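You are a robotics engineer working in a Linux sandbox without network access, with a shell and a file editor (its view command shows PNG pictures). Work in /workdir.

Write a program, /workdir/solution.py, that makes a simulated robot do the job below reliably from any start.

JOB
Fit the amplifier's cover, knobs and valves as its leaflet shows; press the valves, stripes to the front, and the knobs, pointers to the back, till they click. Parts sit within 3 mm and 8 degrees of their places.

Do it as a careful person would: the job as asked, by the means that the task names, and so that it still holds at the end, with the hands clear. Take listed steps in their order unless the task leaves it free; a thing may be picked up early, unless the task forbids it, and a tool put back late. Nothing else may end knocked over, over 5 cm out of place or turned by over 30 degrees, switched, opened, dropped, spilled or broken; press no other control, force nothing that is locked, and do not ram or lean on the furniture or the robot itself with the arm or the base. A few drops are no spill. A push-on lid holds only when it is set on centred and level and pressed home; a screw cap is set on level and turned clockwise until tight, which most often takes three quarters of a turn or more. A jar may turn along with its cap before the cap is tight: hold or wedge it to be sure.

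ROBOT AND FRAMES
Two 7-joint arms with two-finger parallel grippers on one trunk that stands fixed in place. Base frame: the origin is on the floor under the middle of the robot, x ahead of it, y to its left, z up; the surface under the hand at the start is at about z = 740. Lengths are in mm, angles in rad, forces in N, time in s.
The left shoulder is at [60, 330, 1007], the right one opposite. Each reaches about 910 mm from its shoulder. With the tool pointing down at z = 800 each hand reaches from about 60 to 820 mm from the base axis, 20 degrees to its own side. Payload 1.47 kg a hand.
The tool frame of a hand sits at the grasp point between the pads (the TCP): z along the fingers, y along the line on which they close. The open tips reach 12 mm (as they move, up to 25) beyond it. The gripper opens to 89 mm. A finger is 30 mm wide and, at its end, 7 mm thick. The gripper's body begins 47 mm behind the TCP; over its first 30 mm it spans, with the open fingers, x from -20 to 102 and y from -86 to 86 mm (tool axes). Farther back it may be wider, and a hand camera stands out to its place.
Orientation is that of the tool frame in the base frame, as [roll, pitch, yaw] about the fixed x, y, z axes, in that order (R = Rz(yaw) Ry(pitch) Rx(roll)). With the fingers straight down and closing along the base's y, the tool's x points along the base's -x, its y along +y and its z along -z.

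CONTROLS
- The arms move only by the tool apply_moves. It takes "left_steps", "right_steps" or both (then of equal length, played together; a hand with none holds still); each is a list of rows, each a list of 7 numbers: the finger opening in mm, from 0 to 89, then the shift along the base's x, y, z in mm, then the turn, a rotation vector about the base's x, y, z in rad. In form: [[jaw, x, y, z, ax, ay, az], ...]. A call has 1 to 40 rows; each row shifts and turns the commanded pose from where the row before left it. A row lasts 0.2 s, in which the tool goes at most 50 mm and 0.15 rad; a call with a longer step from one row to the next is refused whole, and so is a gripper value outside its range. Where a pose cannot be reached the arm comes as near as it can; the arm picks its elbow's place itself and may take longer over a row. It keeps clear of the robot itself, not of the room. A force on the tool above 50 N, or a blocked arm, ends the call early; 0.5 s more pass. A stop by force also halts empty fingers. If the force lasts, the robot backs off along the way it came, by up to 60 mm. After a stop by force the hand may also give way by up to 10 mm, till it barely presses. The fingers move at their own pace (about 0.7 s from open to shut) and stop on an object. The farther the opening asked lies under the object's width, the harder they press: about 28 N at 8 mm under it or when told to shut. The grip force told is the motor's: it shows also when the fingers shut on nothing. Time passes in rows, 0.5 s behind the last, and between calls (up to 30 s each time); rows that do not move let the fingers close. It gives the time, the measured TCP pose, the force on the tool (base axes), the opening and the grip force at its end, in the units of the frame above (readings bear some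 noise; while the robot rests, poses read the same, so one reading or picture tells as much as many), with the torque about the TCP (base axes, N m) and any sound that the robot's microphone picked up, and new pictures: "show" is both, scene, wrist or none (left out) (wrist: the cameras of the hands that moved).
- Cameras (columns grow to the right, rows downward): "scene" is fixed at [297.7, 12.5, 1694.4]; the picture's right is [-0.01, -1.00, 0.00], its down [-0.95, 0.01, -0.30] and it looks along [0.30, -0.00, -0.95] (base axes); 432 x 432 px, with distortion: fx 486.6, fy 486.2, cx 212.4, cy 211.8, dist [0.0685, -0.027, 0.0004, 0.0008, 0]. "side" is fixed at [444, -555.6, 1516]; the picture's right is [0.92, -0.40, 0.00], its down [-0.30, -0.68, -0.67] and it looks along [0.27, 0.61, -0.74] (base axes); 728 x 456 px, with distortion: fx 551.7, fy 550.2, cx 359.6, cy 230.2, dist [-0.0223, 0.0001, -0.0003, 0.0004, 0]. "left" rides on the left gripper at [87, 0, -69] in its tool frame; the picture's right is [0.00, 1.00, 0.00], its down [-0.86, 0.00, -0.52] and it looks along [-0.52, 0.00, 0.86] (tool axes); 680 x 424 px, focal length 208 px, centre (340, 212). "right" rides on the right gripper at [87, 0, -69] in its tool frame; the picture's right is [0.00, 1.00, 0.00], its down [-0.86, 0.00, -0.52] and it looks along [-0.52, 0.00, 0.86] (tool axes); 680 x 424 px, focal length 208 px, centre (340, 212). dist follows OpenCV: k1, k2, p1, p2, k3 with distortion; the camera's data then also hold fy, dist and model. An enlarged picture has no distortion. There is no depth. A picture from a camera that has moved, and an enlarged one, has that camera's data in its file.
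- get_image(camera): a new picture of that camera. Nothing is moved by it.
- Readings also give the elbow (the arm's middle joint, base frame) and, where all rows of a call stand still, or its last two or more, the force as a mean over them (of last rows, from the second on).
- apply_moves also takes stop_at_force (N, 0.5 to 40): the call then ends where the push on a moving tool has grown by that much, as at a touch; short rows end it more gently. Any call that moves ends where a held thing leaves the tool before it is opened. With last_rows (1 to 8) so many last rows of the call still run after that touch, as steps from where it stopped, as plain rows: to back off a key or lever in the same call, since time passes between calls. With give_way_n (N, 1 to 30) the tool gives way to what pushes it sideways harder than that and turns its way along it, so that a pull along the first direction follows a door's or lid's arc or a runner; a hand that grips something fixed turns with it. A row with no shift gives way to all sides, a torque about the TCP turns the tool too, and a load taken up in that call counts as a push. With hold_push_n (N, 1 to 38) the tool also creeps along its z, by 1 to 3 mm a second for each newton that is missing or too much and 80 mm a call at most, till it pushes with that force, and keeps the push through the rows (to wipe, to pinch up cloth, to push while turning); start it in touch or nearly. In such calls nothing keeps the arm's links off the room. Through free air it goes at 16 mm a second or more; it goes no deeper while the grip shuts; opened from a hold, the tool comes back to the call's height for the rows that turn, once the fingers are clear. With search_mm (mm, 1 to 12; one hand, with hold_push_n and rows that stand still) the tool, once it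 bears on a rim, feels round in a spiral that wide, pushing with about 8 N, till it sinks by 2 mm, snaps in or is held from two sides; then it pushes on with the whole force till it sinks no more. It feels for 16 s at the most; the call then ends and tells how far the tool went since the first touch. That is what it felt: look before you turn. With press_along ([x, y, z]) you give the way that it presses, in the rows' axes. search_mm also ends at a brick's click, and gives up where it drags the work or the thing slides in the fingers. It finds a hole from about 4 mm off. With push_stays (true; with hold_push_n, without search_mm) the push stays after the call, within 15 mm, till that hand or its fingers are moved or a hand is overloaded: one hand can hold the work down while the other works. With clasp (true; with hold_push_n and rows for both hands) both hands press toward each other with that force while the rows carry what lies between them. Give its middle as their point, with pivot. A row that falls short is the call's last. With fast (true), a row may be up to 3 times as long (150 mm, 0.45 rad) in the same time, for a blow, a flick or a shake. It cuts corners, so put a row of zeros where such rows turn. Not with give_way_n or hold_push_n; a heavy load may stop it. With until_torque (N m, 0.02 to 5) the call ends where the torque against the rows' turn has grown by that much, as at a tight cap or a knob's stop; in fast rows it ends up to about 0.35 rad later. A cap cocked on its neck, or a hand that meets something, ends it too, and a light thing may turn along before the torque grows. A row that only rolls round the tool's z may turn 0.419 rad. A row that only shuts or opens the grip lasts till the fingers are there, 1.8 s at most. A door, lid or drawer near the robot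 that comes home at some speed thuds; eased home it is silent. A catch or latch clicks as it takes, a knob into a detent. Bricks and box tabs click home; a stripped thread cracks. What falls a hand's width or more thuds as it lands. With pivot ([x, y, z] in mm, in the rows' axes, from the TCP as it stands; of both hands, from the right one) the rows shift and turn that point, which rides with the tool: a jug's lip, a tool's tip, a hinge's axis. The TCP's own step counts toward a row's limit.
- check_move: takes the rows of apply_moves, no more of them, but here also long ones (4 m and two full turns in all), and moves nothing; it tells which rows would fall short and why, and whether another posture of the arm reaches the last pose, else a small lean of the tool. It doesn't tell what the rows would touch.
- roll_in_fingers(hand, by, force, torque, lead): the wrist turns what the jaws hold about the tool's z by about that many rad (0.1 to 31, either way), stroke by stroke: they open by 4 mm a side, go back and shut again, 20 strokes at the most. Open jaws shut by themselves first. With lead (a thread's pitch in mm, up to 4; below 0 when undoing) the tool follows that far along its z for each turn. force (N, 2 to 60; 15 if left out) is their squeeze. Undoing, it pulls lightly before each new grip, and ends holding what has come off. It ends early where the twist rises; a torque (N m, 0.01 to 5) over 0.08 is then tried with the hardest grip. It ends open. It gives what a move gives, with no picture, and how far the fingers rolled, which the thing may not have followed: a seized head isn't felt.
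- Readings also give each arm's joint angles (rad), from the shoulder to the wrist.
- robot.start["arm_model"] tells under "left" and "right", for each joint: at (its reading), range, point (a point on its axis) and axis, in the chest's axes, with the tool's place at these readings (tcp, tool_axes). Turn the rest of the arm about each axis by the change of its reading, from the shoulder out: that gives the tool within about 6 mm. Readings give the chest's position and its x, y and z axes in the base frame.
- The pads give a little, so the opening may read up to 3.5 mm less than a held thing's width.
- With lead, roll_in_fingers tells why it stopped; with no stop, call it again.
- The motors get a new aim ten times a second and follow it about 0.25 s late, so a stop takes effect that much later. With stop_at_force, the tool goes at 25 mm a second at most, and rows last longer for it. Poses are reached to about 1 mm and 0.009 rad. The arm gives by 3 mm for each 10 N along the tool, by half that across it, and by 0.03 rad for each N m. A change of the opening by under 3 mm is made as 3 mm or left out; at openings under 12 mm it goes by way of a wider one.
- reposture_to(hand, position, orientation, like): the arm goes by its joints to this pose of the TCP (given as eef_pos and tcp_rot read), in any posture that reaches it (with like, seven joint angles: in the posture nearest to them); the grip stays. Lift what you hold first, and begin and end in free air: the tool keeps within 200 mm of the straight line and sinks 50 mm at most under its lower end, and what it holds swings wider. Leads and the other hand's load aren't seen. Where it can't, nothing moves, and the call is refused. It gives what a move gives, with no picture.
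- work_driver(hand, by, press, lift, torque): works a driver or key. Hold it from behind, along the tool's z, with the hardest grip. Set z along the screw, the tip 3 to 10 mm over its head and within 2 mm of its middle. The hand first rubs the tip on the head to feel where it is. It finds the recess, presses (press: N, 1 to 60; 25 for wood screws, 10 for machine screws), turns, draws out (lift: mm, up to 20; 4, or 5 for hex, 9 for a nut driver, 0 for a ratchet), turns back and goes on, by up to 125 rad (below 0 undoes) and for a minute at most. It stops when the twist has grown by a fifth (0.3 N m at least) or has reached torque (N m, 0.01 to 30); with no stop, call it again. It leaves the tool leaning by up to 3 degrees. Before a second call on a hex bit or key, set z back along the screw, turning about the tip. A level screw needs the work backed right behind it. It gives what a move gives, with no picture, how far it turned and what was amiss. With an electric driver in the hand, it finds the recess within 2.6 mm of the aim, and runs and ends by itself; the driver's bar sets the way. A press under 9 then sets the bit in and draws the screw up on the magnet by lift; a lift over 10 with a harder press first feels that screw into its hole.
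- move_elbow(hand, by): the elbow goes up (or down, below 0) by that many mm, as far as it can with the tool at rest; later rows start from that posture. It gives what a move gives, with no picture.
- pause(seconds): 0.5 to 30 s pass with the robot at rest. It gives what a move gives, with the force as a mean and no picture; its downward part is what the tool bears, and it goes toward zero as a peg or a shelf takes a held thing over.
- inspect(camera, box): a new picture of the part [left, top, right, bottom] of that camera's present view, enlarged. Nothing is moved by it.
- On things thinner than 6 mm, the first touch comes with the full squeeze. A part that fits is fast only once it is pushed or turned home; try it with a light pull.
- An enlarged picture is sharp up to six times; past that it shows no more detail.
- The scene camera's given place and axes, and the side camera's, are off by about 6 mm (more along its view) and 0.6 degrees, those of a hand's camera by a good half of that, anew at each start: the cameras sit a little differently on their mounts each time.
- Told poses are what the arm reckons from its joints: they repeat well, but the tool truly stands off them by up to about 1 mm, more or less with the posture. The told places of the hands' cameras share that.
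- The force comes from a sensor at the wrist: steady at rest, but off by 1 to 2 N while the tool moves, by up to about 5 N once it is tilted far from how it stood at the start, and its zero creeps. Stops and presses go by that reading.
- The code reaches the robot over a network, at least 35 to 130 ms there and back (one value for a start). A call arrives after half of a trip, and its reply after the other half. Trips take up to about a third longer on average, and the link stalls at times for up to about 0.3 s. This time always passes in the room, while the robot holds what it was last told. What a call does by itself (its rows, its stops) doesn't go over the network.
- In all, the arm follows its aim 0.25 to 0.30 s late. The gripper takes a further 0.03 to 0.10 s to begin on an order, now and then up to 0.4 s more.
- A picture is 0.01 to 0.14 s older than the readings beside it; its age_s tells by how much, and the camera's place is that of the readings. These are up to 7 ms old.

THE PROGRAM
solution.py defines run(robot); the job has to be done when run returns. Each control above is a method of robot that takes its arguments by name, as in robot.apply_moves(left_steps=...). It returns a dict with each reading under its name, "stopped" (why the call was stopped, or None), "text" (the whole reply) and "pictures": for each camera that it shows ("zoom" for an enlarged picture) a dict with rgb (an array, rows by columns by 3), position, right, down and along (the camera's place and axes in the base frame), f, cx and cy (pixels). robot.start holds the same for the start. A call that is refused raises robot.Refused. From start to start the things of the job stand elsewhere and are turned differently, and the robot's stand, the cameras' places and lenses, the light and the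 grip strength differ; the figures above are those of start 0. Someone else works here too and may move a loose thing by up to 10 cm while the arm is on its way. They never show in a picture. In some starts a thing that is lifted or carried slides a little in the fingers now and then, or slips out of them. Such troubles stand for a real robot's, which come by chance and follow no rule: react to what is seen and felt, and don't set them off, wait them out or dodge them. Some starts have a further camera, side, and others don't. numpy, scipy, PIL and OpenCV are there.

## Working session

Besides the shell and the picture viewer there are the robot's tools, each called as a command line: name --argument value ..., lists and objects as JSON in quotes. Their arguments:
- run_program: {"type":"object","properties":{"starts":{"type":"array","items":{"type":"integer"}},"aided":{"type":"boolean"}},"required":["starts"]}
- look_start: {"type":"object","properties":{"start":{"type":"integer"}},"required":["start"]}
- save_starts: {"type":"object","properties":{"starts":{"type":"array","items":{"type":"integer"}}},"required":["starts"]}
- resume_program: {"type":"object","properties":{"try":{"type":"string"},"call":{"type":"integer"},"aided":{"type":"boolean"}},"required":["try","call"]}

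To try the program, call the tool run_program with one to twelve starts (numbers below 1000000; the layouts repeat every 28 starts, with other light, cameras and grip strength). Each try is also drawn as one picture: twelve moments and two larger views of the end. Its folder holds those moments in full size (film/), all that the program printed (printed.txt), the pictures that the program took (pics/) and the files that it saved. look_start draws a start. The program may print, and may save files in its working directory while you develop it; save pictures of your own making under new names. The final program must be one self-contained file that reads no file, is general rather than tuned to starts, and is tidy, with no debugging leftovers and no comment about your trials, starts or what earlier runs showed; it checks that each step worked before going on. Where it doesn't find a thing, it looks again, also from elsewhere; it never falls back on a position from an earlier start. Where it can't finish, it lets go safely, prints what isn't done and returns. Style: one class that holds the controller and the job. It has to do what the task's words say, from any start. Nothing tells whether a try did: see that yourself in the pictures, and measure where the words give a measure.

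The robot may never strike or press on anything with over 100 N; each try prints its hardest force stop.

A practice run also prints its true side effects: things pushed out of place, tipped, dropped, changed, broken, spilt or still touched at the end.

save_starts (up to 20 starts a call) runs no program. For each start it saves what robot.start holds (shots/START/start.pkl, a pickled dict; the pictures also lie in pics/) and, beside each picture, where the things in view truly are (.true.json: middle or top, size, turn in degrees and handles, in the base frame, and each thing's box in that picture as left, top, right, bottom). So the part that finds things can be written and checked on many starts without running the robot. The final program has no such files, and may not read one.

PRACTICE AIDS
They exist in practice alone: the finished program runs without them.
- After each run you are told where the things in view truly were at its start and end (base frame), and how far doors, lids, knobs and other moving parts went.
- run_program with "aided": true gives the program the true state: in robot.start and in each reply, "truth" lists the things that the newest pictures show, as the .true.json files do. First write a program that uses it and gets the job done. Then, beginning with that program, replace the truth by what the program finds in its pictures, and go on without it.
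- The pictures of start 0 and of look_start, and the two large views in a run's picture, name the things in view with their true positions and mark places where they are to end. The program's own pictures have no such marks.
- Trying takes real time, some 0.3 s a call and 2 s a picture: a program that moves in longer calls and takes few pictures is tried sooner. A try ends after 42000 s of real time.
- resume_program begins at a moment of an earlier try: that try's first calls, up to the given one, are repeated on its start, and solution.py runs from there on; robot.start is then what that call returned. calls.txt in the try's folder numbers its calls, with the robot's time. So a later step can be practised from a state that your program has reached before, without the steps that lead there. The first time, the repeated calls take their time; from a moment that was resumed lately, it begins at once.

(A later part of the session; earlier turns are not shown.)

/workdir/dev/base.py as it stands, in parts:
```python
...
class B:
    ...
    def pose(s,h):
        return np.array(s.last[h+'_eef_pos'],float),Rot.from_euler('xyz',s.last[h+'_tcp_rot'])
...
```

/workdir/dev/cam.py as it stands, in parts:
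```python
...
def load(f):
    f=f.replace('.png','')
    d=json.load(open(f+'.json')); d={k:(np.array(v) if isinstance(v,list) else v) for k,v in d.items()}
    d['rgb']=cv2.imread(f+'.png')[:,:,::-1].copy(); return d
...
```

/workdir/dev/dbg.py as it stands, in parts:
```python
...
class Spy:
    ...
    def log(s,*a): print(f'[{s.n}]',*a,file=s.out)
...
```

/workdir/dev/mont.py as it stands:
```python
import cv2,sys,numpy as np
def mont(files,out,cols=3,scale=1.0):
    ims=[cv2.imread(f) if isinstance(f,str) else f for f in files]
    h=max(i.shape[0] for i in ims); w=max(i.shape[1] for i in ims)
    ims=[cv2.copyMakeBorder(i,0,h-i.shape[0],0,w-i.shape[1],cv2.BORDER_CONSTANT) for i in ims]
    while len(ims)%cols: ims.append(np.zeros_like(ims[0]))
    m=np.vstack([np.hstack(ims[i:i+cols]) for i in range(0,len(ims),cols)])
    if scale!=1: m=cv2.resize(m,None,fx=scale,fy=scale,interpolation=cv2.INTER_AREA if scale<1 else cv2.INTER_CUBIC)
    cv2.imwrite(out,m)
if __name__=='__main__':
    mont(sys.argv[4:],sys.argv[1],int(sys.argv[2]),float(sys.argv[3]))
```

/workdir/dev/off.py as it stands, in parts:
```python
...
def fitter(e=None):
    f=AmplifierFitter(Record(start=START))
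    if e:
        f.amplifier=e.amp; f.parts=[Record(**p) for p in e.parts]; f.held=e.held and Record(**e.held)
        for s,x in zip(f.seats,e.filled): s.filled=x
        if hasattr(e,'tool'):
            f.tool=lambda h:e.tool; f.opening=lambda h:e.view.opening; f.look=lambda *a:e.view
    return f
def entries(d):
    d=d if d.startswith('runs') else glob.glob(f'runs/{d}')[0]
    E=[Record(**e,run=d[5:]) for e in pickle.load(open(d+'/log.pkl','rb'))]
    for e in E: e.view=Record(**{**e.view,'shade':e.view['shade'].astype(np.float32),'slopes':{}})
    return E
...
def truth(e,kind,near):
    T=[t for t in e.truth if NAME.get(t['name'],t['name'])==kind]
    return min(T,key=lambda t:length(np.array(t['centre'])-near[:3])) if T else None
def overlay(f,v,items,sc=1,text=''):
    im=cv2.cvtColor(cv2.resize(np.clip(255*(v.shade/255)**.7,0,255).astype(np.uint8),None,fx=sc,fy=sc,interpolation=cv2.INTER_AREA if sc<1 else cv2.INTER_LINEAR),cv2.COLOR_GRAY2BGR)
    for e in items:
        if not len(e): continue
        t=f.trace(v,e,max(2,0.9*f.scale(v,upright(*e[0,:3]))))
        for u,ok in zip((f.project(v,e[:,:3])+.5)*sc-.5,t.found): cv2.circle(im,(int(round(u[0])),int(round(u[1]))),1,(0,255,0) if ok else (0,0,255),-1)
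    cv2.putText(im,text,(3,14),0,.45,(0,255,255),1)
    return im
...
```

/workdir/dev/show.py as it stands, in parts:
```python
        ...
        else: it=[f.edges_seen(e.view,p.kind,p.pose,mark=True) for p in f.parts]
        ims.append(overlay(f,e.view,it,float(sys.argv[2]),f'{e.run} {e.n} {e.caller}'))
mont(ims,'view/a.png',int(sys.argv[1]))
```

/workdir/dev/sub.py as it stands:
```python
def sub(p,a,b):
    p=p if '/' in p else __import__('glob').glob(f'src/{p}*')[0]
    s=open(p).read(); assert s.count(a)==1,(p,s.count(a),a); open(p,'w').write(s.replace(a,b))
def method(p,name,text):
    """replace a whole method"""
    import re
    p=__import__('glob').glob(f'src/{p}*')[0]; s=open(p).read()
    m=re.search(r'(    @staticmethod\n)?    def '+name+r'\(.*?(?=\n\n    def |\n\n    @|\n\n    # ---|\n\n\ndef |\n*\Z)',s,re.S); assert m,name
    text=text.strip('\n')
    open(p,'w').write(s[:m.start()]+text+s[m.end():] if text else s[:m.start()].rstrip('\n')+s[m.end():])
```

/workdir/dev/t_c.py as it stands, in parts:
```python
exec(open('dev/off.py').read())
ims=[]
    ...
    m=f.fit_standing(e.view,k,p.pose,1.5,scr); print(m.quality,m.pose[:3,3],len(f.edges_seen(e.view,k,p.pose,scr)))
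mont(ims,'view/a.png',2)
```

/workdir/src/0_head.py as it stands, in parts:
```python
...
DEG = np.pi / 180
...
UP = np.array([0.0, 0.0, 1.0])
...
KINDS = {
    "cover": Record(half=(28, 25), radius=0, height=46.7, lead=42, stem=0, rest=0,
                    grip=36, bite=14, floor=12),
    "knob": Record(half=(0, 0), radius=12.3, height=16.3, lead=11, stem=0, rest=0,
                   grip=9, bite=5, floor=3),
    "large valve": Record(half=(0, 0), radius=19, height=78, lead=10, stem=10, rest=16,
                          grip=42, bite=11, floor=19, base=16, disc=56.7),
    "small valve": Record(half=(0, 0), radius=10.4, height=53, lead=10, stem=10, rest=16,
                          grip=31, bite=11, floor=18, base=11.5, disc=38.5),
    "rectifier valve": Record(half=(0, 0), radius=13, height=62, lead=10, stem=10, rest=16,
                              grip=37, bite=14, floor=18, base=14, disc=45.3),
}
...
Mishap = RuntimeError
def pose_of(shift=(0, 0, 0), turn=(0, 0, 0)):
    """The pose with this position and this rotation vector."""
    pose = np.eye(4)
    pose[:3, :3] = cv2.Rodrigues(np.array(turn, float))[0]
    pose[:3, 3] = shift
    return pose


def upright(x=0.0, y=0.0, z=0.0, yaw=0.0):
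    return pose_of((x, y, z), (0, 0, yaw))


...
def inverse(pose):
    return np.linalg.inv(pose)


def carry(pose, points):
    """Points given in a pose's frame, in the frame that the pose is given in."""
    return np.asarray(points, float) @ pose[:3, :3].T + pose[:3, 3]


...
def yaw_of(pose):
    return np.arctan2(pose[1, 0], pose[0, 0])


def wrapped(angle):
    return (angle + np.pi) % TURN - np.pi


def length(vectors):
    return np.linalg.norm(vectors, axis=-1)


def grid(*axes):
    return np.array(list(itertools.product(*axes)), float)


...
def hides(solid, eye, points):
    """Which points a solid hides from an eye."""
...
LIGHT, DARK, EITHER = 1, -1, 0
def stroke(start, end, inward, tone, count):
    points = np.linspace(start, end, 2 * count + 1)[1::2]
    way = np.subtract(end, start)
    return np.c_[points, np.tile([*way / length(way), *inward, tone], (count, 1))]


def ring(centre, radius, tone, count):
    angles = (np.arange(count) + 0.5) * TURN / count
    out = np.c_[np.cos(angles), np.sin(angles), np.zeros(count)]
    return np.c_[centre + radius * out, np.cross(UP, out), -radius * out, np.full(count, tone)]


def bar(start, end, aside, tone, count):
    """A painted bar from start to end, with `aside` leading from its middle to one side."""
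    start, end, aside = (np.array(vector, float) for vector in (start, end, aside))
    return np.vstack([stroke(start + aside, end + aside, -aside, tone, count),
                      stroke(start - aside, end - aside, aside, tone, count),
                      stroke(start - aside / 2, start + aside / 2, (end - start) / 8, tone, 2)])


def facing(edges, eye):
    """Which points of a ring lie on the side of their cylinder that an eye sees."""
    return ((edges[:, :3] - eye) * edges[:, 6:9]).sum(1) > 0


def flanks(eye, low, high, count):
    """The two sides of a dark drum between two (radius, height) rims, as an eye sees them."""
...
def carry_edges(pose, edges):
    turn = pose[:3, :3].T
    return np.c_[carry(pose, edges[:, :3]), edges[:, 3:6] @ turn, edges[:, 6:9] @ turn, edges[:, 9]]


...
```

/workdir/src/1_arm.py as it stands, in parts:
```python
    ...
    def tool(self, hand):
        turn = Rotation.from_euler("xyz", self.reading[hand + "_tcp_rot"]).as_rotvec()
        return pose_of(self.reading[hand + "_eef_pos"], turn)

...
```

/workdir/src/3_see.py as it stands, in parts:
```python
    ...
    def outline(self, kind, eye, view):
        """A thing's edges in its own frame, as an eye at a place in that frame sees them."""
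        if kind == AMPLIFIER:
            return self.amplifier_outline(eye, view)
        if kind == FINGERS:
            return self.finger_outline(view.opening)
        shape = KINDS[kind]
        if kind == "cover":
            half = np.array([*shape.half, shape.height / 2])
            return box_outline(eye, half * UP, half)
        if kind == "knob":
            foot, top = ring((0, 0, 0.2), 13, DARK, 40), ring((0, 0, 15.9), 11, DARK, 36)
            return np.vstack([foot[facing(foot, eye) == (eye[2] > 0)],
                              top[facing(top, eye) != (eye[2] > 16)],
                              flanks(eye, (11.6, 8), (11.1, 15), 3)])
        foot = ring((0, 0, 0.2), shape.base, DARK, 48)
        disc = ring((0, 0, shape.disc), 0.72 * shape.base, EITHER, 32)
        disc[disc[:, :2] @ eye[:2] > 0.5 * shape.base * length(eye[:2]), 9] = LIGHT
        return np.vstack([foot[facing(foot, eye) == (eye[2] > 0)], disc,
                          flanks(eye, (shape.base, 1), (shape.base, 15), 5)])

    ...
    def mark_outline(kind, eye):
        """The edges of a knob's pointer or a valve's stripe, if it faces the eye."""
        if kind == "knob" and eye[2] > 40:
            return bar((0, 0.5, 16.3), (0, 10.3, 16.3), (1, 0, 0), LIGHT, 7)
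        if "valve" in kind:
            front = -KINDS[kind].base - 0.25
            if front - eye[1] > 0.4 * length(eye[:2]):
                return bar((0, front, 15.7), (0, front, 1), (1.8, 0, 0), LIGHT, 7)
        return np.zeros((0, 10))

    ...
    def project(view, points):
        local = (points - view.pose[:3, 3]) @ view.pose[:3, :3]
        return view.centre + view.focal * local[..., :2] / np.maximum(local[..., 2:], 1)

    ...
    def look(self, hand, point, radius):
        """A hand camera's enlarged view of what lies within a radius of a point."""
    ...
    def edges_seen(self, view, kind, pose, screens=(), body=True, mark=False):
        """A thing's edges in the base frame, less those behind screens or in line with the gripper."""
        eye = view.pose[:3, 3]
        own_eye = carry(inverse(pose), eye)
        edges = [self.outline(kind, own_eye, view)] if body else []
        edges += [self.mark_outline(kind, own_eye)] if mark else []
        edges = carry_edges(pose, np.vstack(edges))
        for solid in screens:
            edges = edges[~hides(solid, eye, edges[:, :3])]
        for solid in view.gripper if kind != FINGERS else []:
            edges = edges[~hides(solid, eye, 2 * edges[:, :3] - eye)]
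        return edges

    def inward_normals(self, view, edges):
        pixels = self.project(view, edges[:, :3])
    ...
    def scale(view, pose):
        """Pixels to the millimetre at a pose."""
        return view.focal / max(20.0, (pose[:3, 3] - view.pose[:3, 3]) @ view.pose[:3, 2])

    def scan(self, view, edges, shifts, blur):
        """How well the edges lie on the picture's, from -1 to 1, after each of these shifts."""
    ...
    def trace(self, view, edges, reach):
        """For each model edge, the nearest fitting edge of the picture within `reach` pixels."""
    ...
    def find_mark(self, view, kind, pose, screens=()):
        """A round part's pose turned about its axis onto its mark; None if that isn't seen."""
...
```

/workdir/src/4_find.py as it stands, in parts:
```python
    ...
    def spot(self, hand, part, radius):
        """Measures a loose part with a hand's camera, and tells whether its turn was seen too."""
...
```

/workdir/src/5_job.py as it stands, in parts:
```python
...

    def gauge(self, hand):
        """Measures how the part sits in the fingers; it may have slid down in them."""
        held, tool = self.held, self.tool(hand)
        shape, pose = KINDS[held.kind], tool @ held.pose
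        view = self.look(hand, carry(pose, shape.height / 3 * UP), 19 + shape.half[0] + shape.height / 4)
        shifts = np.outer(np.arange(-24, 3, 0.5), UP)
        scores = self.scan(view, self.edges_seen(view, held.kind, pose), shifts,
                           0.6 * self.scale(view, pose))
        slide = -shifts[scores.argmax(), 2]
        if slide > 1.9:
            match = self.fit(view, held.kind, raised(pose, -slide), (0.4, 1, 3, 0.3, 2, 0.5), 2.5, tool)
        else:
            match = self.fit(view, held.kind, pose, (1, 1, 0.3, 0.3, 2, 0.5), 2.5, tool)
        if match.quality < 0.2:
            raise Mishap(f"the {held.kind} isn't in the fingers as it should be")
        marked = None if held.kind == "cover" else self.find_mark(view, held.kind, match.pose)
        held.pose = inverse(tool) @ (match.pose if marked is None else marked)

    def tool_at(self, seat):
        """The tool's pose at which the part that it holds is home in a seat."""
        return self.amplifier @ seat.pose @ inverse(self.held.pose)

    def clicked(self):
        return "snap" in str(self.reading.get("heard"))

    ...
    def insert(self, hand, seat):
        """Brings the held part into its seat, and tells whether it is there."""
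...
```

```bash
cd /workdir
cat > dev/t_gauge.py <<'E'
# re-runs gauge on logged views, chained per grasp
exec(open('dev/off.py').read())
res=[];ims=[]
for d in sorted(sum([glob.glob(f'runs/{a}*') for a in sys.argv[1:]],[])):
    if not os.path.exists(d+'/log.pkl'): continue
    home=None
    for e in entries(d):
        if e.caller!='gauge' or not e.truth: continue
        f=fitter(e)
        if home is not None and np.allclose(home,f.held.home): f.held=last
        home=f.held.home; before=f.held.pose; qs=[]
        fit=f.fit
        def w(*a,**k):
            m=fit(*a,**k)
            if k.get('body',True): qs.append(m.quality)
            return m
        f.fit=w; t0=time.time()
        try: f.gauge(e.hand); ok=''
        except Mishap: ok='RAISED'
        last=f.held; k=f.held.kind; p=e.tool@f.held.pose; c=carry(p,UP*(KINDS[k].height-KINDS[k].stem)/2); t=truth(e,k,c)
        if not t: continue
        err=c-t['centre']; y=wrapped(yaw_of(p)-t['yaw']*DEG)/DEG; y=(y+90)%180-90 if k=='cover' else y; tl=np.degrees(np.arccos(min(1,p[2,2])))
        res.append((k,*err,y,tl-t['tilt'],max(qs),time.time()-t0))
        if ok or abs(err).max()>1.7 or abs(y)>2.6 or abs(tl-t['tilt'])>2.7 or max(qs)<.6:
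            print(e.run,e.n,k,err.round(1),f"yaw {y:.1f} tilt {tl:.0f}/{t['tilt']} q{max(qs):.2f}",ok)
            ims.append(overlay(f,e.view,[f.edges_seen(e.view,k,p,mark=True)],.6,f'{e.run} {e.n}'))
for k in KINDS:
    a=np.array([r[1:] for r in res if r[0]==k]); 
    if len(a): print(k,len(a),'mean',a.mean(0),'sd',a.std(0))
if ims: mont(ims[:12],'view/a.png',4)
E
python3 dev/t_gauge.py 019
```

```text
019_start12 93 knob [-0.   0.6  0.3] yaw -2.7 tilt 1/2 q1.00 
019_start12 393 rectifier valve [0.1 0.2 0.3] yaw -6.0 tilt 0/0 q0.16 RAISED
019_start3 336 small valve [ -0.7   1.8 -11.1] yaw 0.6 tilt 0/1 q0.36 
019_start3 363 small valve [  0.3   1.3 -20.5] yaw 0.8 tilt 0/2 q0.38 
019_start3 386 small valve [  1.    1.5 -20.2] yaw 0.7 tilt 2/2 q0.36 
019_start3 409 small valve [ -0.1  -0.4 -20.8] yaw 0.7 tilt 3/4 q0.41 
019_start3 429 small valve [  0.2   1.6 -20.3] yaw 0.7 tilt 2/1 q0.38 
019_start3 448 small valve [  0.1  -0.7 -20.6] yaw 0.7 tilt 4/4 q0.39 
019_start4 103 knob [-0.4  0.4 -0.5] yaw 3.6 tilt 2/0 q0.92 
019_start4 108 knob [-0.3  0.5  0.2] yaw 4.2 tilt 1/2 q0.92 
019_start4 334 large valve [-0.8 -1.6 -0.1] yaw -0.8 tilt 1/6 q0.31 
019_start4 354 large valve [-1.  -1.3 -1.2] yaw -1.2 tilt 0/5 q0.34 
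019_start4 376 large valve [-1.2 -1.3 -0.7] yaw -0.7 tilt 1/5 q0.34 
019_start4 394 large valve [-1.3 -0.7 -0.2] yaw -1.6 tilt 0/5 q0.44 
019_start4 410 large valve [-1.3 -0.8 -0.2] yaw -1.0 tilt 1/5 q0.46 
019_start5 106 knob [-0.1  2.   0. ] yaw 1.2 tilt 2/0 q0.85 
019_start5 331 small valve [ 0.2  0.5 -5.9] yaw 0.1 tilt 0/0 q0.31 
019_start6 330 small valve [ -0.5   0.8 -20.1] yaw -0.4 tilt 0/1 q0.37 
019_start6 353 small valve [ -0.1   0.5 -20.6] yaw -0.4 tilt 1/2 q0.38 
019_start6 376 small valve [ -0.2   3.  -20.1] yaw -0.4 tilt 4/3 q0.42 
019_start6 395 small valve [ -0.3  -0.3 -20.1] yaw -0.4 tilt 1/7 q0.45 
019_start6 418 small valve [ -0.6  -0.9 -20.2] yaw -0.4 tilt 3/7 q0.42 
019_start6 441 small valve [ -0.4   0.4 -20.7] yaw -0.4 tilt 0/4 q0.38 
019_start7 90 knob [ 1.1  0.6 -0.1] yaw 3.1 tilt 1/3 q0.92 
019_start8 105 knob [-0.2 -0.2 -0.4] yaw 4.2 tilt 2/0 q0.86 
019_start8 109 knob [ 0.7  0.3 -0.3] yaw 3.7 tilt 1/2 q0.89 
019_start8 126 knob [ 0.5 -0.8  0.3] yaw 3.8 tilt 0/3 q0.83 
019_start8 178 knob [ 1.5 -0.  -0.2] yaw -1.1 tilt 1/1 q0.51 
019_start8 183 knob [ 1.6 -0.5 -0.1] yaw -1.1 tilt 0/0 q0.49 
019_start8 343 small valve [ 2.3 -0.2 -0.2] yaw -0.4 tilt 1/1 q0.83 
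019_start8 347 small valve [1.9 0.1 0.6] yaw -0.6 tilt 0/1 q0.85 
019_start9 41 cover [-3.4 -0.9 -5.6] yaw -0.2 tilt 4/0 q0.65 
019_start9 46 cover [-4.4 -1.5 -5.8] yaw -0.6 tilt 3/4 q0.80 
cover 18 mean [-0.67 -0.03 -1.19  0.01  0.42  0.82  0.04] sd [1.21 0.71 1.62 0.32 0.99 0.1  0.  ]
knob 34 mean [-0.06  0.3  -0.11  0.47  0.35  0.86  0.14] sd [0.66 0.65 0.4  1.82 1.3  0.11 0.01]
large valve 37 mean [-0.15 -0.12 -0.13 -0.2  -0.61  0.8   0.1 ] sd [0.59 0.63 0.37 0.59 1.73 0.18 0.01]
small valve 34 mean [ 0.09  0.3  -7.07  0.11 -0.26  0.65  0.12] sd [0.82 0.91 9.45 0.5  1.57 0.21 0.01]
rectifier valve 9 mean [-0.34 -0.29  0.01 -1.12  0.08  0.69  0.1 ] sd [0.28 0.44 0.36 1.74 0.9  0.2  0.02]
```

```bash
cd /workdir && cat > dev/t_k.py <<'E'
exec(open('dev/off.py').read())
ims=[]
for d,n in (('019_start4',103),('019_start8',105),('019_start7',90),('019_start12',93),('019_start8',178),('019_start3',105)):
    e=min([e for e in entries(d) if e.caller=='gauge'],key=lambda e:abs(e.n-n)); f=fitter(e); f.gauge(e.hand)
    ims.append(overlay(f,e.view,[f.edges_seen(e.view,f.held.kind,e.tool@f.held.pose,mark=True)],.8,f'{e.run} {e.n}'))
mont(ims,'view/a.png',3)
E
python3 dev/t_k.py
```

```text
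(no output)
```

View /workdir/view/a.png

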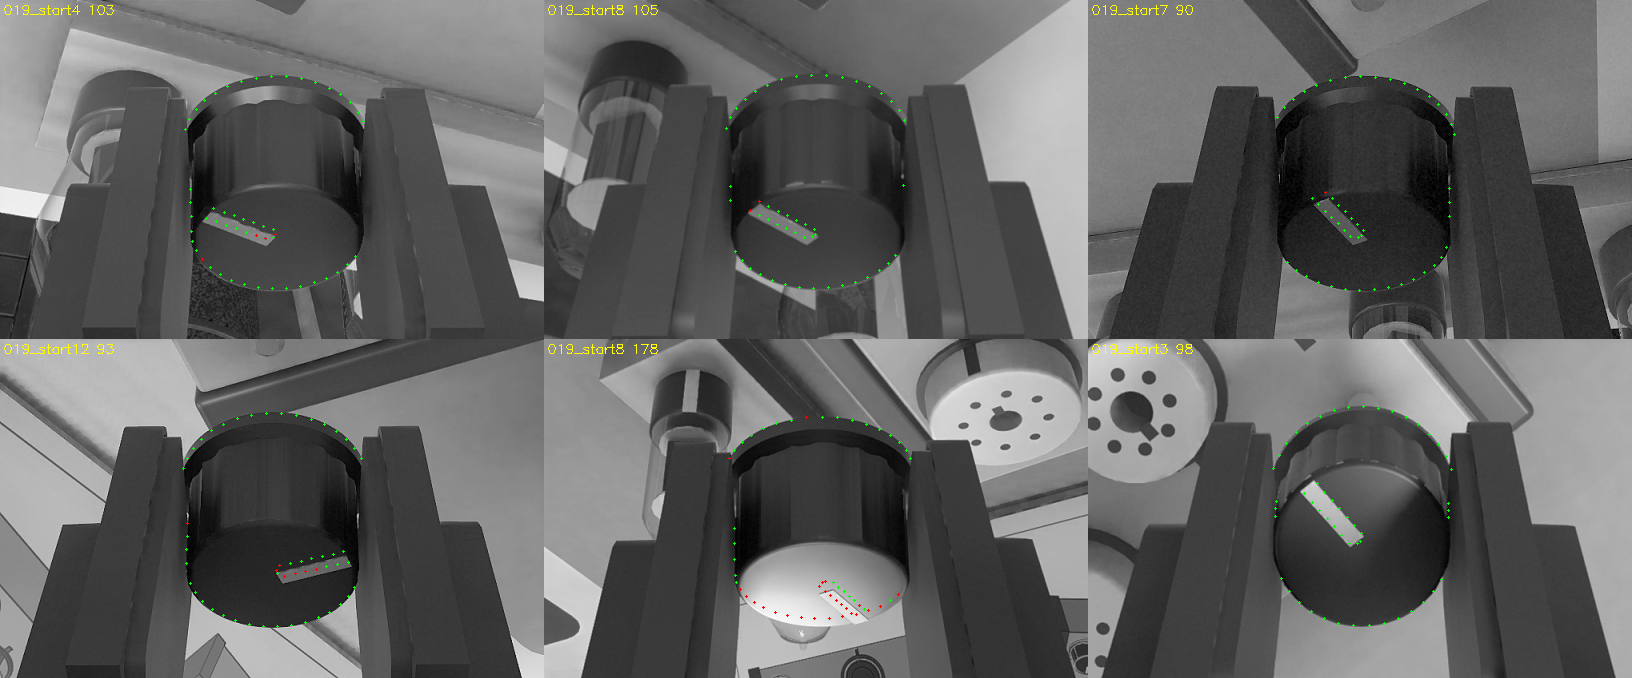

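```bash
cd /workdir && python3 - <<'E'
import json,glob
for t in json.load(open(glob.glob('shots/0/pics/*scene.true.json')[0])) if 1 else []:
    print(t) if 'knob' in str(t)[:60] or 'valve' in str(t)[:40] or 'cover' in str(t)[:50] else 0
E
cat > dev/geo4.py <<'E'
exec(open('dev/off.py').read())
from scipy.optimize import least_squares
V=[]
for d in sorted(glob.glob('runs/019*')):
    for e in entries(d):
        f=fitter(e)
        if e.caller=='gauge' and f.held.kind=='knob':
            p0=e.tool@f.held.pose; f.gauge(e.hand); p=e.tool@f.held.pose; t=truth(e,'knob',p[:3,3])
            V.append([e.view,p,t,0])
        elif e.caller=='spot':
            part=min(f.parts,key=lambda p:length(p.pose[:3,3]-e.point))
            if part.kind=='knob' and f.spot(e.hand,part,e.radius-32): V.append([e.view,part.pose,truth(e,'knob',part.pose[:3,3]),1])
        e.view.slopes={}
print(len(V))
def model(g,eye,sel=None):
    foot,top=ring((0,0,g[0]),g[1],DARK,40),ring((0,0,g[2]),g[3],DARK,36)
    if sel is None: sel=facing(foot,eye),~facing(top,eye)
    return np.vstack([foot[sel[0]],top[sel[1]],bar((0,g[4],g[6]),(0,g[5],g[6]),(g[7],0,0),LIGHT,7),stroke((-.5,g[5],g[6]),(.5,g[5],g[6]),(0,-1,0),LIGHT,2)]),sel
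g=np.array([.2,13,15.9,11,.5,10.3,16.9,1]); f=fitter()
for it in range(4):
    A=np.zeros((8,8)); b=np.zeros(8); R=[]
    for v in V:
        view,p,t,st=v; eye=carry(inverse(p),view.pose[:3,3]); m,sel=model(g,eye); ed=carry_edges(p,m); sc=f.scale(view,p)
        tr=f.trace(view,ed,max(2,(1.2 if it==0 else .7)*sc)); ok=tr.found.copy(); view.slopes={}
        for s in view.gripper: ok&=~hides(s,view.pose[:3,3],2*ed[:,:3]-view.pose[:3,3])
        tg=tr.pixels+tr.offsets[:,None]*tr.normals
        def res(x):
            q=p@pose_of(x[:3],x[3:6]); r=((f.project(view,carry(q,model(g+x[6:],eye,sel)[0][:,:3]))-tg)*tr.normals).sum(1)[ok]/sc
            w=.1/(.3*DEG) if st or t['tilt']==0 else .1/(3*DEG)
            return np.r_[r,w*q[:2,2]]
        x=np.zeros(14)
        for _ in range(3):
            r=res(x); J=np.array([(res(x+1e-4*d)-r)/1e-4 for d in np.eye(14)]).T; w=1/(1+(r/.25)**2); w[-2:]=1
            H=J.T*w@J+1e-6*np.eye(14); gr=J.T*w@r; x[:6]-=np.linalg.solve(H[:6,:6],gr[:6])
        K=np.linalg.solve(H[:6,:6],H[:6,6:]); A+=H[6:,6:]-H[6:,:6]@K; b+=gr[6:]-K.T@gr[:6]; v[1]=p@pose_of(x[:3],x[3:6]); R.append(np.median(abs(r)))
    A[0,0]+=1e6; A[1,1]+=1e6
    g-=np.linalg.solve(A+np.eye(8),b); y=np.array([wrapped(yaw_of(v[1])-v[2]['yaw']*DEG)/DEG for v in V]); print(g,np.mean(R),'yaw sd',y.std(),abs(y).max())
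E
python3 dev/geo4.py
```

```text
66
[ 0.2  13.   16.78 11.04  0.84 10.37 17.65  1.12] 0.0753480113442293 yaw sd 1.1136731492644099 3.3211831238104117
[ 0.2  13.   17.08 11.    0.89 10.42 17.75  1.12] 0.03740456522440472 yaw sd 2.9252277867232834 21.87679825954257
[ 0.2  13.   17.18 11.01  0.89 10.42 17.87  1.12] 0.034932778962810884 yaw sd 1.5517721688463781 9.403728774195592
[ 0.2  13.   17.24 11.03  0.9  10.43 17.95  1.12] 0.03341207612707019 yaw sd 1.0406349890189728 6.384031092754435
```

```bash
cd /workdir && cat > dev/geo5.py <<'E'
exec(open('dev/off.py').read())
VV={k:[] for k in KINDS if 'valve' in k}
for d in sorted(glob.glob('runs/019*')):
    for e in entries(d):
        f=fitter(e)
        if e.caller=='spot':
            part=min(f.parts,key=lambda p:length(p.pose[:3,3]-e.point))
            if part.kind in VV and len(VV[part.kind])<30 and f.spot(e.hand,part,e.radius-32): VV[part.kind].append([e.view,part.pose,truth(e,part.kind,part.pose[:3,3]),1])
        e.view.slopes={}
def model(g,eye,sel=None):
    foot,rim,disc=ring((0,0,.2),g[0],DARK,48),ring((0,0,g[1]),g[2],EITHER,48),ring((0,0,g[3]),g[4],EITHER,32)
    if sel is None: sel=facing(foot,eye)
    return np.vstack([foot[sel],rim[sel],disc,bar((0,-g[5],g[6]),(0,-g[5],1),(g[7],0,0),LIGHT,7)]),sel
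f=fitter()
for k,V in VV.items():
  s=KINDS[k]; g=np.array([s.base,16,s.base,s.disc,.72*s.base,s.base+.25,15.7,1.8]); print(k,len(V),g)
  for it in range(4):
    A=np.zeros((8,8)); b=np.zeros(8); R=[]
    for v in V:
        view,p,t,st=v; eye=carry(inverse(p),view.pose[:3,3]); m,sel=model(g,eye); ed=carry_edges(p,m); sc=f.scale(view,p)
        tr=f.trace(view,ed,max(2,(1 if it==0 else .7)*sc)); ok=tr.found.copy(); view.slopes={}
        for s in view.gripper: ok&=~hides(s,view.pose[:3,3],2*ed[:,:3]-view.pose[:3,3])
        tg=tr.pixels+tr.offsets[:,None]*tr.normals
        def res(x):
            q=p@pose_of(x[:3],x[3:6]); r=((f.project(view,carry(q,model(g+x[6:],eye,sel)[0][:,:3]))-tg)*tr.normals).sum(1)[ok]/sc
            return np.r_[r,.1*(q[2,3]-756),.1/(.3*DEG)*q[:2,2]]
        x=np.zeros(14)
        for _ in range(3):
            r=res(x); J=np.array([(res(x+1e-4*d)-r)/1e-4 for d in np.eye(14)]).T; w=1/(1+(r/.25)**2); w[-3:]=1
            H=J.T*w@J+1e-3*np.eye(14); gr=J.T*w@r; x[:6]-=np.linalg.solve(H[:6,:6],gr[:6])
        K=np.linalg.solve(H[:6,:6],H[:6,6:]); A+=H[6:,6:]-H[6:,:6]@K; b+=gr[6:]-K.T@gr[:6]; v[1]=p@pose_of(x[:3],x[3:6]); R.append(np.median(abs(r)))
    g-=np.linalg.solve(A+np.eye(8),b); y=np.array([wrapped(yaw_of(v[1])-v[2]['yaw']*DEG)/DEG for v in V])
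  print('  ',g,np.mean(R),'yaw sd',y.std(),abs(y).max())
E
python3 dev/geo5.py
```

```text
large valve 23 [16.   16.   16.   56.7  11.52 16.25 15.7   1.8 ]
   [15.6  16.85 15.79 57.35 11.4  15.62 16.39  1.94] 0.06675525802973839 yaw sd 0.9908348461380045 3.109007441992119
small valve 26 [11.5  16.   11.5  38.5   8.28 11.75 15.7   1.8 ]
   [11.08 16.93 11.35 39.2   8.23 11.27 16.51  1.97] 0.06582666367402057 yaw sd 0.660607558050036 1.163962611133324
rectifier valve 9 [14.   16.   14.   45.3  10.08 14.25 15.7   1.8 ]
   [13.56 16.77 13.63 45.72  9.98 13.6  16.27  1.98] 0.07176630219508173 yaw sd 2.1931438570857718 5.384649796190449
```

```bash
cd /workdir && cp -r src src_v019 && python3 - <<'E'
import sys; sys.path.insert(0,'dev')
from sub import *
sub('0_','radius=12.3, height=16.3,','radius=12.3, height=18,')
sub('0_','disc=56.7','disc=57.3'); sub('0_','disc=38.5','disc=39.2'); sub('0_','disc=45.3','disc=45.8')
sub('3_','ring((0, 0, 15.9), 11, DARK, 36)','ring((0, 0, 17.3), 11, DARK, 36)')
sub('3_','(eye[2] > 16)','(eye[2] > 17)')
sub('3_','bar((0, 0.5, 16.3), (0, 10.3, 16.3), (1, 0, 0), LIGHT, 7)','bar((0, 0.9, 18), (0, 10.4, 18), (1.1, 0, 0), LIGHT, 7)')
sub('3_','ring((0, 0, 0.2), shape.base, DARK, 48)','ring((0, 0, 0.2), shape.base - 0.4, DARK, 48)')
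sub('3_','0.72 * shape.base','0.714 * shape.base')
sub('3_','flanks(eye, (shape.base, 1), (shape.base, 15), 5)','flanks(eye, (shape.base - 0.3, 1), (shape.base - 0.1, 15), 5)')
sub('3_','front = -KINDS[kind].base - 0.25','front = 0.3 - KINDS[kind].base')
sub('3_','bar((0, front, 15.7), (0, front, 1), (1.8, 0, 0), LIGHT, 7)','bar((0, front, 16.4), (0, front, 1), (1.95, 0, 0), LIGHT, 7)')
sub('3_','''            edges = edges[~hides(solid, eye, 2 * edges[:, :3] - eye)]
''','''            edges = edges[~hides(solid, eye, 2 * edges[:, :3] - eye)]
        if body and self.held and self.held.kind == kind:
            edges[:, 9] = EITHER
''')
method('5_','gauge','''
    def gauge(self, hand):
        """Measures how the part sits in the fingers; it may have slid, tipped or turned in them."""
        held, tool = self.held, self.tool(hand)
        kind, shape, pose = held.kind, KINDS[held.kind], tool @ held.pose
        view = self.look(hand, carry(pose, shape.height / 3 * UP),
                         19 + shape.half[0] + shape.height / 4)
        pivot = upright(*carry(pose, shape.grip * UP), np.arctan2(-tool[0, 1], tool[1, 1]))
        slides, sightings = np.outer(np.arange(-24, 8, 0.5), UP), []
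        for tip in grid(np.unique(np.arange(-4, 5) * shape.wobble), np.arange(-8, 9, 2), [0]):
            tipped = pivot @ pose_of(turn=tip * DEG) @ inverse(pivot) @ pose
            scores = self.scan(view, self.edges_seen(view, kind, tipped), slides,
                               0.5 * self.scale(view, pose))
            sightings.append((scores.max() - length(tip) / 200, upright(*slides[scores.argmax()]) @ tipped))
        start = max(sightings, key=lambda sighting: sighting[0])[1]
        match = self.fit(view, kind, pose, (1, 1, 0.3, 0.3 + shape.wobble, 2, 0.5), 2, pivot)
        slid = self.fit(view, kind, start, (0.4, 1, 3, 0.3 + shape.wobble, 2, 0.5), 2, pivot)
        if slid.quality > match.quality + (0.1 if (pose - slid.pose)[2, 3] < 1.9 else -0.03):
            match = slid
        if match.quality < 0.35:
            raise Mishap(f"the {kind} isn't in the fingers as it should be")
        marked = None if kind == "cover" else self.find_mark(view, kind, match.pose)
        held.pose = inverse(tool) @ (match.pose if marked is None else marked)
''')
s=open('src/0_head.py').read()
s=s.replace('floor=12)','floor=12, wobble=0)').replace('floor=3)','floor=3, wobble=0)').replace('floor=19,','floor=19, wobble=2,').replace('floor=18,','floor=18, wobble=0,')
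open('src/0_head.py','w').write(s)
E
python3 dev/t_gauge.py 019 015 013
```

```text
015_start1 88 knob [ 0.1 -0.7  0.2] yaw 2.4 tilt 5/1 q0.95 
015_start1 131 knob [ 0.1 -1.3 -0.3] yaw 0.4 tilt 3/0 q0.97 
015_start3 83 knob [-0.1  0.1  0.8] yaw 1.2 tilt 3/0 q0.97 
015_start3 86 knob [-0.2 -0.2 -0.1] yaw 1.2 tilt 3/0 q0.97 
015_start3 168 knob [-1.4 -1.7 -3.4] yaw -0.7 tilt 3/1 q1.00 
015_start4 144 knob [-2.3 -0.2 -1.6] yaw 1.6 tilt 2/1 q0.98 
015_start4 159 knob [-1.7 -0.3 -1.7] yaw 1.9 tilt 3/1 q0.97 
015_start6 86 knob [-0.5 -0.7 -1.3] yaw 0.2 tilt 8/0 q0.90 
015_start6 90 knob [-0.4 -0.2 -1.2] yaw 3.5 tilt 7/1 q0.95 
015_start6 126 knob [0.5 0.1 0.5] yaw 0.4 tilt 4/0 q1.00 
015_start6 129 knob [ 0.   0.2 -0.2] yaw 0.7 tilt 6/1 q0.95 
019_start10 93 knob [-0.7  1.1  1.1] yaw -0.8 tilt 3/0 q0.93 
019_start10 139 knob [ 0.1  0.7 -0.2] yaw 0.3 tilt 3/0 q0.97 
019_start10 143 knob [ 0.1  0.3 -0.1] yaw 0.1 tilt 4/0 q1.00 
019_start3 94 knob [ 0.1 -0.3  0.2] yaw 1.1 tilt 3/0 q1.00 
019_start3 98 knob [-0.2 -0.3  0.4] yaw 0.5 tilt 4/0 q1.00 
019_start3 386 small valve [ 0.7 -0.7  0.7] yaw -0.4 tilt 0/2 q0.56 
019_start3 409 small valve [ 0.  -0.5 -0. ] yaw -0.5 tilt 3/4 q0.57 
019_start3 429 small valve [-0.1 -0.2  0.5] yaw -0.7 tilt 0/1 q0.51 
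019_start3 448 small valve [ 0.5 -0.2 -0. ] yaw -0.6 tilt 2/4 q0.57 
019_start4 162 knob [ 0.  -0.3 -0.8] yaw -0.4 tilt 4/0 q0.97 
019_start4 167 knob [-1.3 -0.5 -1.4] yaw -0.8 tilt 5/1 q0.95 
019_start4 185 knob [-1.1  0.1 -1.1] yaw -0.9 tilt 3/0 q0.92 
019_start5 106 knob [0.  1.9 0.3] yaw 0.4 tilt 1/0 q0.98 
019_start5 111 knob [0.1 1.8 0. ] yaw -0.7 tilt 4/1 q0.95 
019_start5 160 knob [-1.2  1.3  0.5] yaw 4.6 tilt 3/0 q0.95 
019_start5 165 knob [-1.8  1.3 -0.3] yaw 4.2 tilt 6/2 q1.00 
019_start6 93 knob [-0.3  0.5  0. ] yaw 0.2 tilt 4/0 q0.97 
019_start6 98 knob [-0.1 -0.1  0.3] yaw 1.1 tilt 5/0 q0.97 
019_start6 146 knob [-0.4  0.  -0.3] yaw -0.9 tilt 4/1 q0.97 
019_start6 353 small valve [-0.7 -0.7 -0.1] yaw 0.4 tilt 0/2 q0.56 
019_start6 376 small valve [-1.1  0.2  0.5] yaw 0.4 tilt 2/3 q0.56 
019_start6 395 small valve [-0.6 -0.9  0.7] yaw 0.7 tilt 6/7 q0.60 
019_start6 418 small valve [-0.7 -0.8  0.4] yaw 0.7 tilt 5/7 q0.60 
019_start6 441 small valve [-0.8 -0.3 -0.2] yaw 0.7 tilt 2/4 q0.58 
019_start7 90 knob [ 1.1  0.8 -0.1] yaw -2.7 tilt 6/3 q0.94 
019_start7 140 knob [ 0.4 -0.2 -0.2] yaw -0.4 tilt 4/0 q0.95 
019_start8 105 knob [-0.4 -0.2 -0.3] yaw -4.9 tilt 5/0 q0.92 
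019_start8 109 knob [ 0.3  0.6 -0.6] yaw -4.4 tilt 6/2 q0.95 
019_start8 126 knob [-0.  -0.2 -0.1] yaw -3.7 tilt 6/3 q0.92 
019_start8 183 knob [ 1.7 -0.5  0.5] yaw -1.1 tilt 1/0 q0.79 
019_start8 236 large valve [-0.2 -0.2 -0.4] yaw -2.9 tilt 1/0 q0.95 
019_start8 241 large valve [-0.1 -0.4 -0.2] yaw -3.9 tilt 0/1 q0.94 
019_start9 41 cover [-3.2  0.1 -4.9] yaw -0.4 tilt 4/0 q0.78 
019_start9 46 cover [-3.8 -0.5 -5.2] yaw -0.5 tilt 2/4 q0.86 
cover 33 mean [-0.48  0.01 -0.78 -0.06  0.45  0.91  0.07] sd [0.87 0.56 1.16 0.38 0.99 0.07 0.  ]
knob 59 mean [-0.22  0.02 -0.18  0.1   2.76  0.95  0.16] sd [0.73 0.73 0.76 1.81 1.35 0.04 0.01]
large valve 51 mean [-0.01  0.06 -0.07 -0.29  0.09  0.93  0.24] sd [0.39 0.58 0.42 0.87 0.61 0.04 0.01]
small valve 48 mean [ 0.02 -0.02  0.09  0.08 -0.04  0.83  0.15] sd [0.59 0.47 0.45 0.55 0.97 0.14 0.01]
rectifier valve 13 mean [-0.03 -0.22  0.14  0.91  0.03  0.88  0.14] sd [0.5  0.58 0.33 0.7  0.77 0.06 0.01]
```

View /workdir/view/a.png

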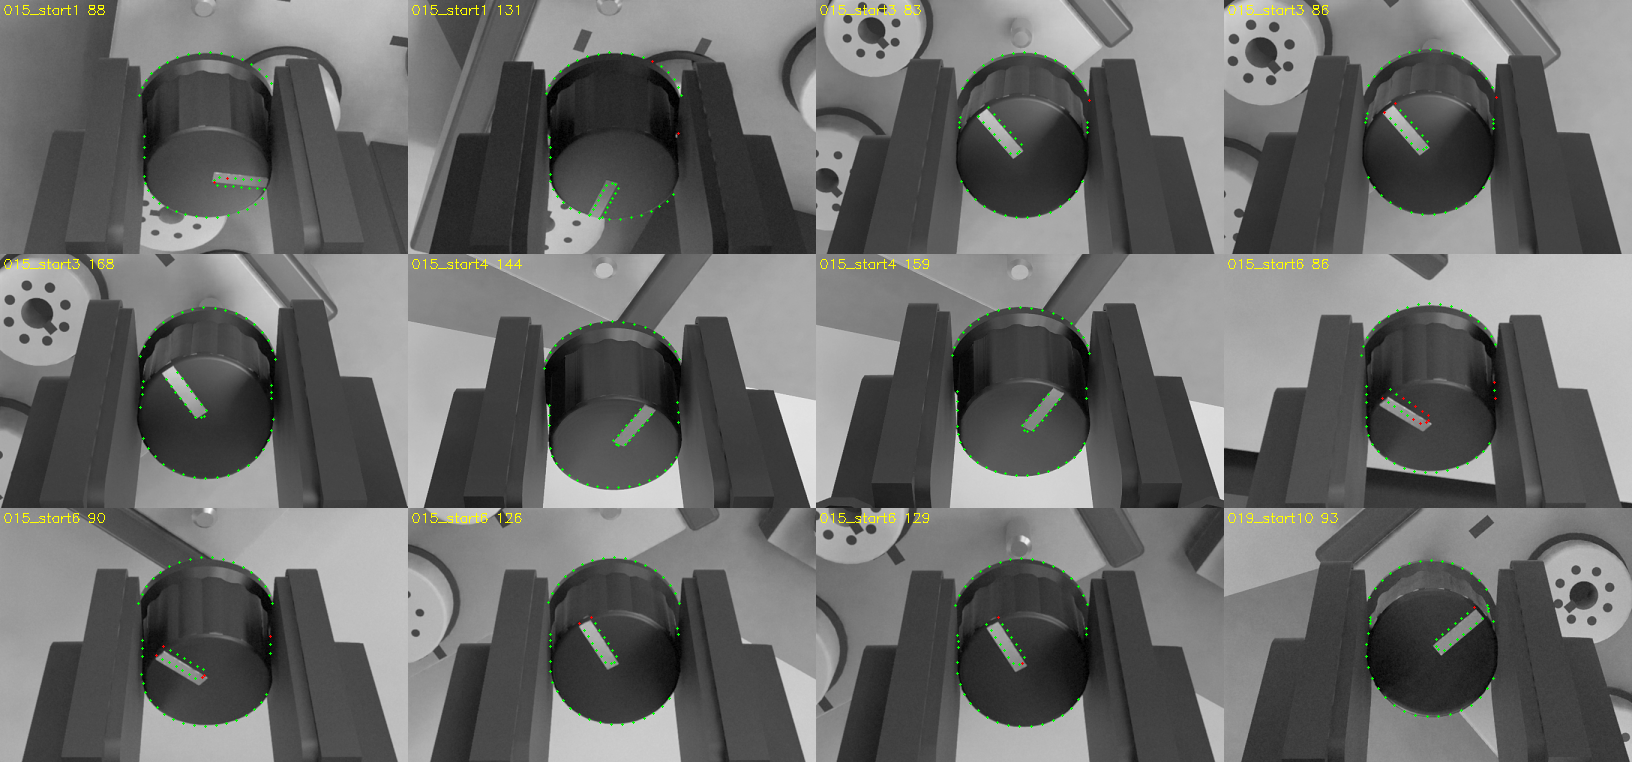

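```bash
cd /workdir && python3 - <<'E'
import json,glob
T=json.load(open(glob.glob('shots/0/pics/*scene*true.json')[0]))
print(str(T)[:900])
s=open('dev/geo4.py').read()
s=s.replace("return np.r_[r,w*q[:2,2]]","return np.r_[r,w*q[:2,2],.15*(q[2,3]-740) if st else .1*(q[2,3]+8.75-t['centre'][2])]").replace("w[-2:]=1","w[-3:]=1").replace("    A[0,0]+=1e6; A[1,1]+=1e6\n","").replace("range(4)","range(6)").replace("1e-6*np.eye","1e-2*np.eye").replace("g=np.array([.2,13,15.9,11,.5,10.3,16.9,1])","g=np.array([.5,12.7,16.8,10.8,.9,10.2,17.5,1.1])")
open('dev/geo4.py','w').write(s)
E
python3 dev/geo4.py
```

```text
{'time_s': 0.0, 'things': [{'name': 'valve amplifier', 'centre': [527.0, 3.0, 783.0], 'size': [190.0, 136.0, 86.0], 'yaw': -144.0, 'tilt': 0, 'foot_top_z': [740.0, 826.0], 'box': [159, 180, 274, 299]}, {'name': 'transformer cover', 'centre': [690.0, -32.0, 763.0], 'size': [56.0, 50.0, 47.0], 'yaw': 81.0, 'tilt': 0, 'foot_top_z': [740.0, 787.0], 'box': [216, 144, 246, 179]}, {'name': 'large valve', 'centre': [686.0, 168.0, 790.0], 'size': [38.0, 38.0, 88.0], 'yaw': -59.0, 'tilt': 0, 'foot_top_z': [746.0, 834.0], 'box': [121, 147, 142, 173]}, {'name': 'large valve', 'centre': [538.0, 192.0, 790.0], 'size': [38.0, 38.0, 88.0], 'yaw': -154.0, 'tilt': 0, 'foot_top_z': [746.0, 834.0], 'box': [106, 219, 128, 242]}, {'name': 'rectifier valve', 'centre': [612.0, 180.0, 782.0], 'size': [28.0, 28.0, 72.0], 'yaw': -129.0, 'tilt': 0, 'foot_top_z': [746.0, 818.0], 'box': [117, 185, 134, 207]}, {'name'
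66
[ 0.29 12.7  16.9  10.84  0.86 10.21 17.68  1.11] 0.04683185360334241 yaw sd 0.7448039242327755 1.8964010118541836
[ 0.27 12.75 16.95 10.84  0.87 10.24 17.7   1.11] 0.03371464379734651 yaw sd 0.5723462746643019 1.3600901302074473
[ 0.26 12.76 16.97 10.85  0.87 10.25 17.71  1.11] 0.03140122937593294 yaw sd 0.5538286517400322 1.2600218509936172
[ 0.24 12.76 16.98 10.85  0.87 10.26 17.71  1.11] 0.030569537207793623 yaw sd 0.5796823158008622 1.3121438240760646
[ 0.23 12.76 16.98 10.85  0.87 10.26 17.72  1.11] 0.03280237382952169 yaw sd 0.5861691325472644 1.60199489352722
[ 0.22 12.75 16.98 10.85  0.87 10.26 17.72  1.11] 0.03465922104047584 yaw sd 0.5985452867455141 1.8392346216550473
```

```bash
cd /workdir && python3 - <<'E'
import sys; sys.path.insert(0,'dev')
from sub import *
sub('0_','radius=12.3, height=18,','radius=12.3, height=17.6,')
sub('3_','ring((0, 0, 0.2), 13, DARK, 40), ring((0, 0, 17.3), 11, DARK, 36)','ring((0, 0, 0.3), 12.75, DARK, 40), ring((0, 0, 16.9), 10.85, DARK, 36)')
sub('3_','bar((0, 0.9, 18), (0, 10.4, 18), (1.1, 0, 0), LIGHT, 7)','bar((0, 0.9, 17.7), (0, 10.3, 17.7), (1.1, 0, 0), LIGHT, 7)')
s=open('src/0_head.py').read()
s=s.replace('floor=12, wobble=0','floor=12, wobble=(0, 1)').replace('floor=3, wobble=0','floor=3, wobble=(0, 0)').replace('wobble=2,','wobble=(2, 2),').replace('wobble=0,','wobble=(0, 2),')
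open('src/0_head.py','w').write(s)
sub('5_','grid(np.unique(np.arange(-4, 5) * shape.wobble), np.arange(-8, 9, 2), [0])','grid(*[np.unique(np.arange(-4, 5) * step) for step in shape.wobble], [0])')
sub('5_','(1, 1, 0.3, 0.3 + shape.wobble, 2, 0.5)','(1, 1, 0.3, *np.add(shape.wobble, 0.3), 0.5)')
sub('5_','(0.4, 1, 3, 0.3 + shape.wobble, 2, 0.5)','(0.4, 1, 3, *np.add(shape.wobble, 0.3), 0.5)')
E
python3 dev/t_gauge.py 019 015 013; cat > dev/t_k.py <<'E'
exec(open('dev/off.py').read())
ims=[]
for d in sorted(glob.glob('runs/01[359]*')):
  if not os.path.exists(d+'/log.pkl'): continue
  home=None
  for e in entries(d):
    if e.caller!='gauge': continue
    f=fitter(e); k=f.held.kind
    if home is None or not np.allclose(home,f.held.home): p0=f.held.pose; home=f.held.home
    p=e.tool@p0; c=carry(p,UP*(KINDS[k].height-KINDS[k].stem)/2); t=truth(e,k,c); dd=t['centre']-c
    if length(dd)>2.5: print(e.run,e.n,k,'world dz',dd[2].round(1),'tool',(dd@e.tool[:3,:3]).round(1),'g',(-e.tool[2,:3]).round(2),'yaw',round(wrapped(t['yaw']*DEG-yaw_of(p))/DEG),'tilt',t['tilt'],round(np.degrees(np.arccos(min(1,p[2,2])))))
E
python3 dev/t_k.py
```

```text
019_start3 386 small valve [ 0.7 -0.7  0.7] yaw -0.4 tilt 0/2 q0.56 
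019_start3 409 small valve [ 0.  -0.5 -0. ] yaw -0.5 tilt 3/4 q0.57 
019_start3 429 small valve [-0.1 -0.3  0.5] yaw -0.6 tilt 0/1 q0.51 
019_start3 448 small valve [ 0.5 -0.2 -0. ] yaw -0.6 tilt 2/4 q0.59 
019_start6 353 small valve [-0.7 -0.7 -0.1] yaw 0.4 tilt 1/2 q0.56 
019_start6 376 small valve [-1.   0.3  0.5] yaw 0.4 tilt 2/3 q0.56 
019_start6 395 small valve [-0.6 -0.9  0.7] yaw 0.6 tilt 6/7 q0.60 
019_start6 418 small valve [-0.6 -0.7  0.3] yaw 0.7 tilt 5/7 q0.60 
019_start6 441 small valve [-0.8 -0.2 -0.2] yaw 0.7 tilt 2/4 q0.60 
019_start8 236 large valve [-0.2 -0.2 -0.4] yaw -2.9 tilt 1/0 q0.95 
019_start8 241 large valve [-0.1 -0.4 -0.2] yaw -3.8 tilt 0/1 q0.94 
019_start9 41 cover [-3.2  0.1 -4.9] yaw -0.4 tilt 4/0 q0.80 
019_start9 46 cover [-3.8 -0.5 -5.2] yaw -0.5 tilt 2/4 q0.80 
cover 33 mean [-0.49  0.02 -0.75 -0.05  0.44  0.92  0.06] sd [0.86 0.57 1.17 0.39 0.96 0.06 0.  ]
knob 59 mean [0.04 0.   0.39 0.05 0.13 0.95 0.15] sd [0.52 0.58 0.46 0.6  0.36 0.04 0.01]
large valve 51 mean [-0.01  0.06 -0.07 -0.29  0.09  0.93  0.23] sd [0.39 0.58 0.42 0.86 0.61 0.04 0.01]
small valve 48 mean [ 0.02 -0.02  0.08  0.09 -0.03  0.83  0.14] sd [0.59 0.46 0.45 0.55 0.97 0.14 0.01]
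rectifier valve 13 mean [-0.03 -0.22  0.14  0.91  0.03  0.88  0.14] sd [0.5  0.59 0.34 0.7  0.78 0.06 0.01]
013_start12 64 cover world dz -3.9 tool [ 1.1 -0.7  3.8] g [0. 0. 1.] yaw -179 tilt 0 0
013_start4 158 knob world dz -5.3 tool [ 1.3 -0.2  5.3] g [-0. -0.  1.] yaw -1 tilt 0 0
015_start0 46 cover world dz -4.3 tool [-1.1 -0.3  4.2] g [-0.12 -0.01  0.99] yaw -180 tilt 1 0
015_start0 49 cover world dz -3.9 tool [-0.7 -0.1  3.9] g [-0.11 -0.01  0.99] yaw 180 tilt 0 1
015_start1 41 cover world dz -14.4 tool [-5.7 -0.6 13.2] g [-0.36 -0.01  0.93] yaw 0 tilt 0 0
015_start1 44 cover world dz -13.7 tool [-5.5 -1.2 12.6] g [-0.34  0.    0.94] yaw 0 tilt 2 2
015_start3 168 knob world dz 4.0 tool [ 0.4 -0.2 -4.1] g [-0.36  0.01  0.93] yaw -5 tilt 1 0
019_start12 343 small valve world dz -3.4 tool [0.7 0.5 3.4] g [-0. -0.  1.] yaw 7 tilt 0 0
019_start12 347 small valve world dz -3.3 tool [ 0.7 -0.4  3.3] g [-0.01  0.01  1.  ] yaw 7 tilt 1 1
019_start4 185 knob world dz -6.0 tool [0.6 0.2 6.1] g [-0.11  0.    0.99] yaw 7 tilt 0 1
019_start5 106 knob world dz -0.5 tool [ 2.5 -0.4  0.2] g [0.13 0.01 0.99] yaw 0 tilt 0 0
019_start7 347 small valve world dz -3.5 tool [ 0.9 -0.5  3.6] g [-0.12  0.    0.99] yaw 0 tilt 0 0
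019_start7 351 small valve world dz -4.3 tool [0.6 0.4 4.4] g [-0.12 -0.01  0.99] yaw 1 tilt 1 0
019_start8 183 knob world dz -0.7 tool [ 2.6 -0.1  0.1] g [ 0.25 -0.    0.97] yaw 1 tilt 0 0
019_start8 343 small valve world dz 0.4 tool [ 2.5 -0.4 -0.7] g [ 0.14 -0.02  0.99] yaw 1 tilt 1 1
019_start9 41 cover world dz -15.6 tool [-5.4  0.5 14.8] g [-0.47  0.    0.88] yaw -180 tilt 0 0
019_start9 46 cover world dz -15.4 tool [-4.8 -0.  15.1] g [-0.53 -0.    0.85] yaw -180 tilt 4 4
```

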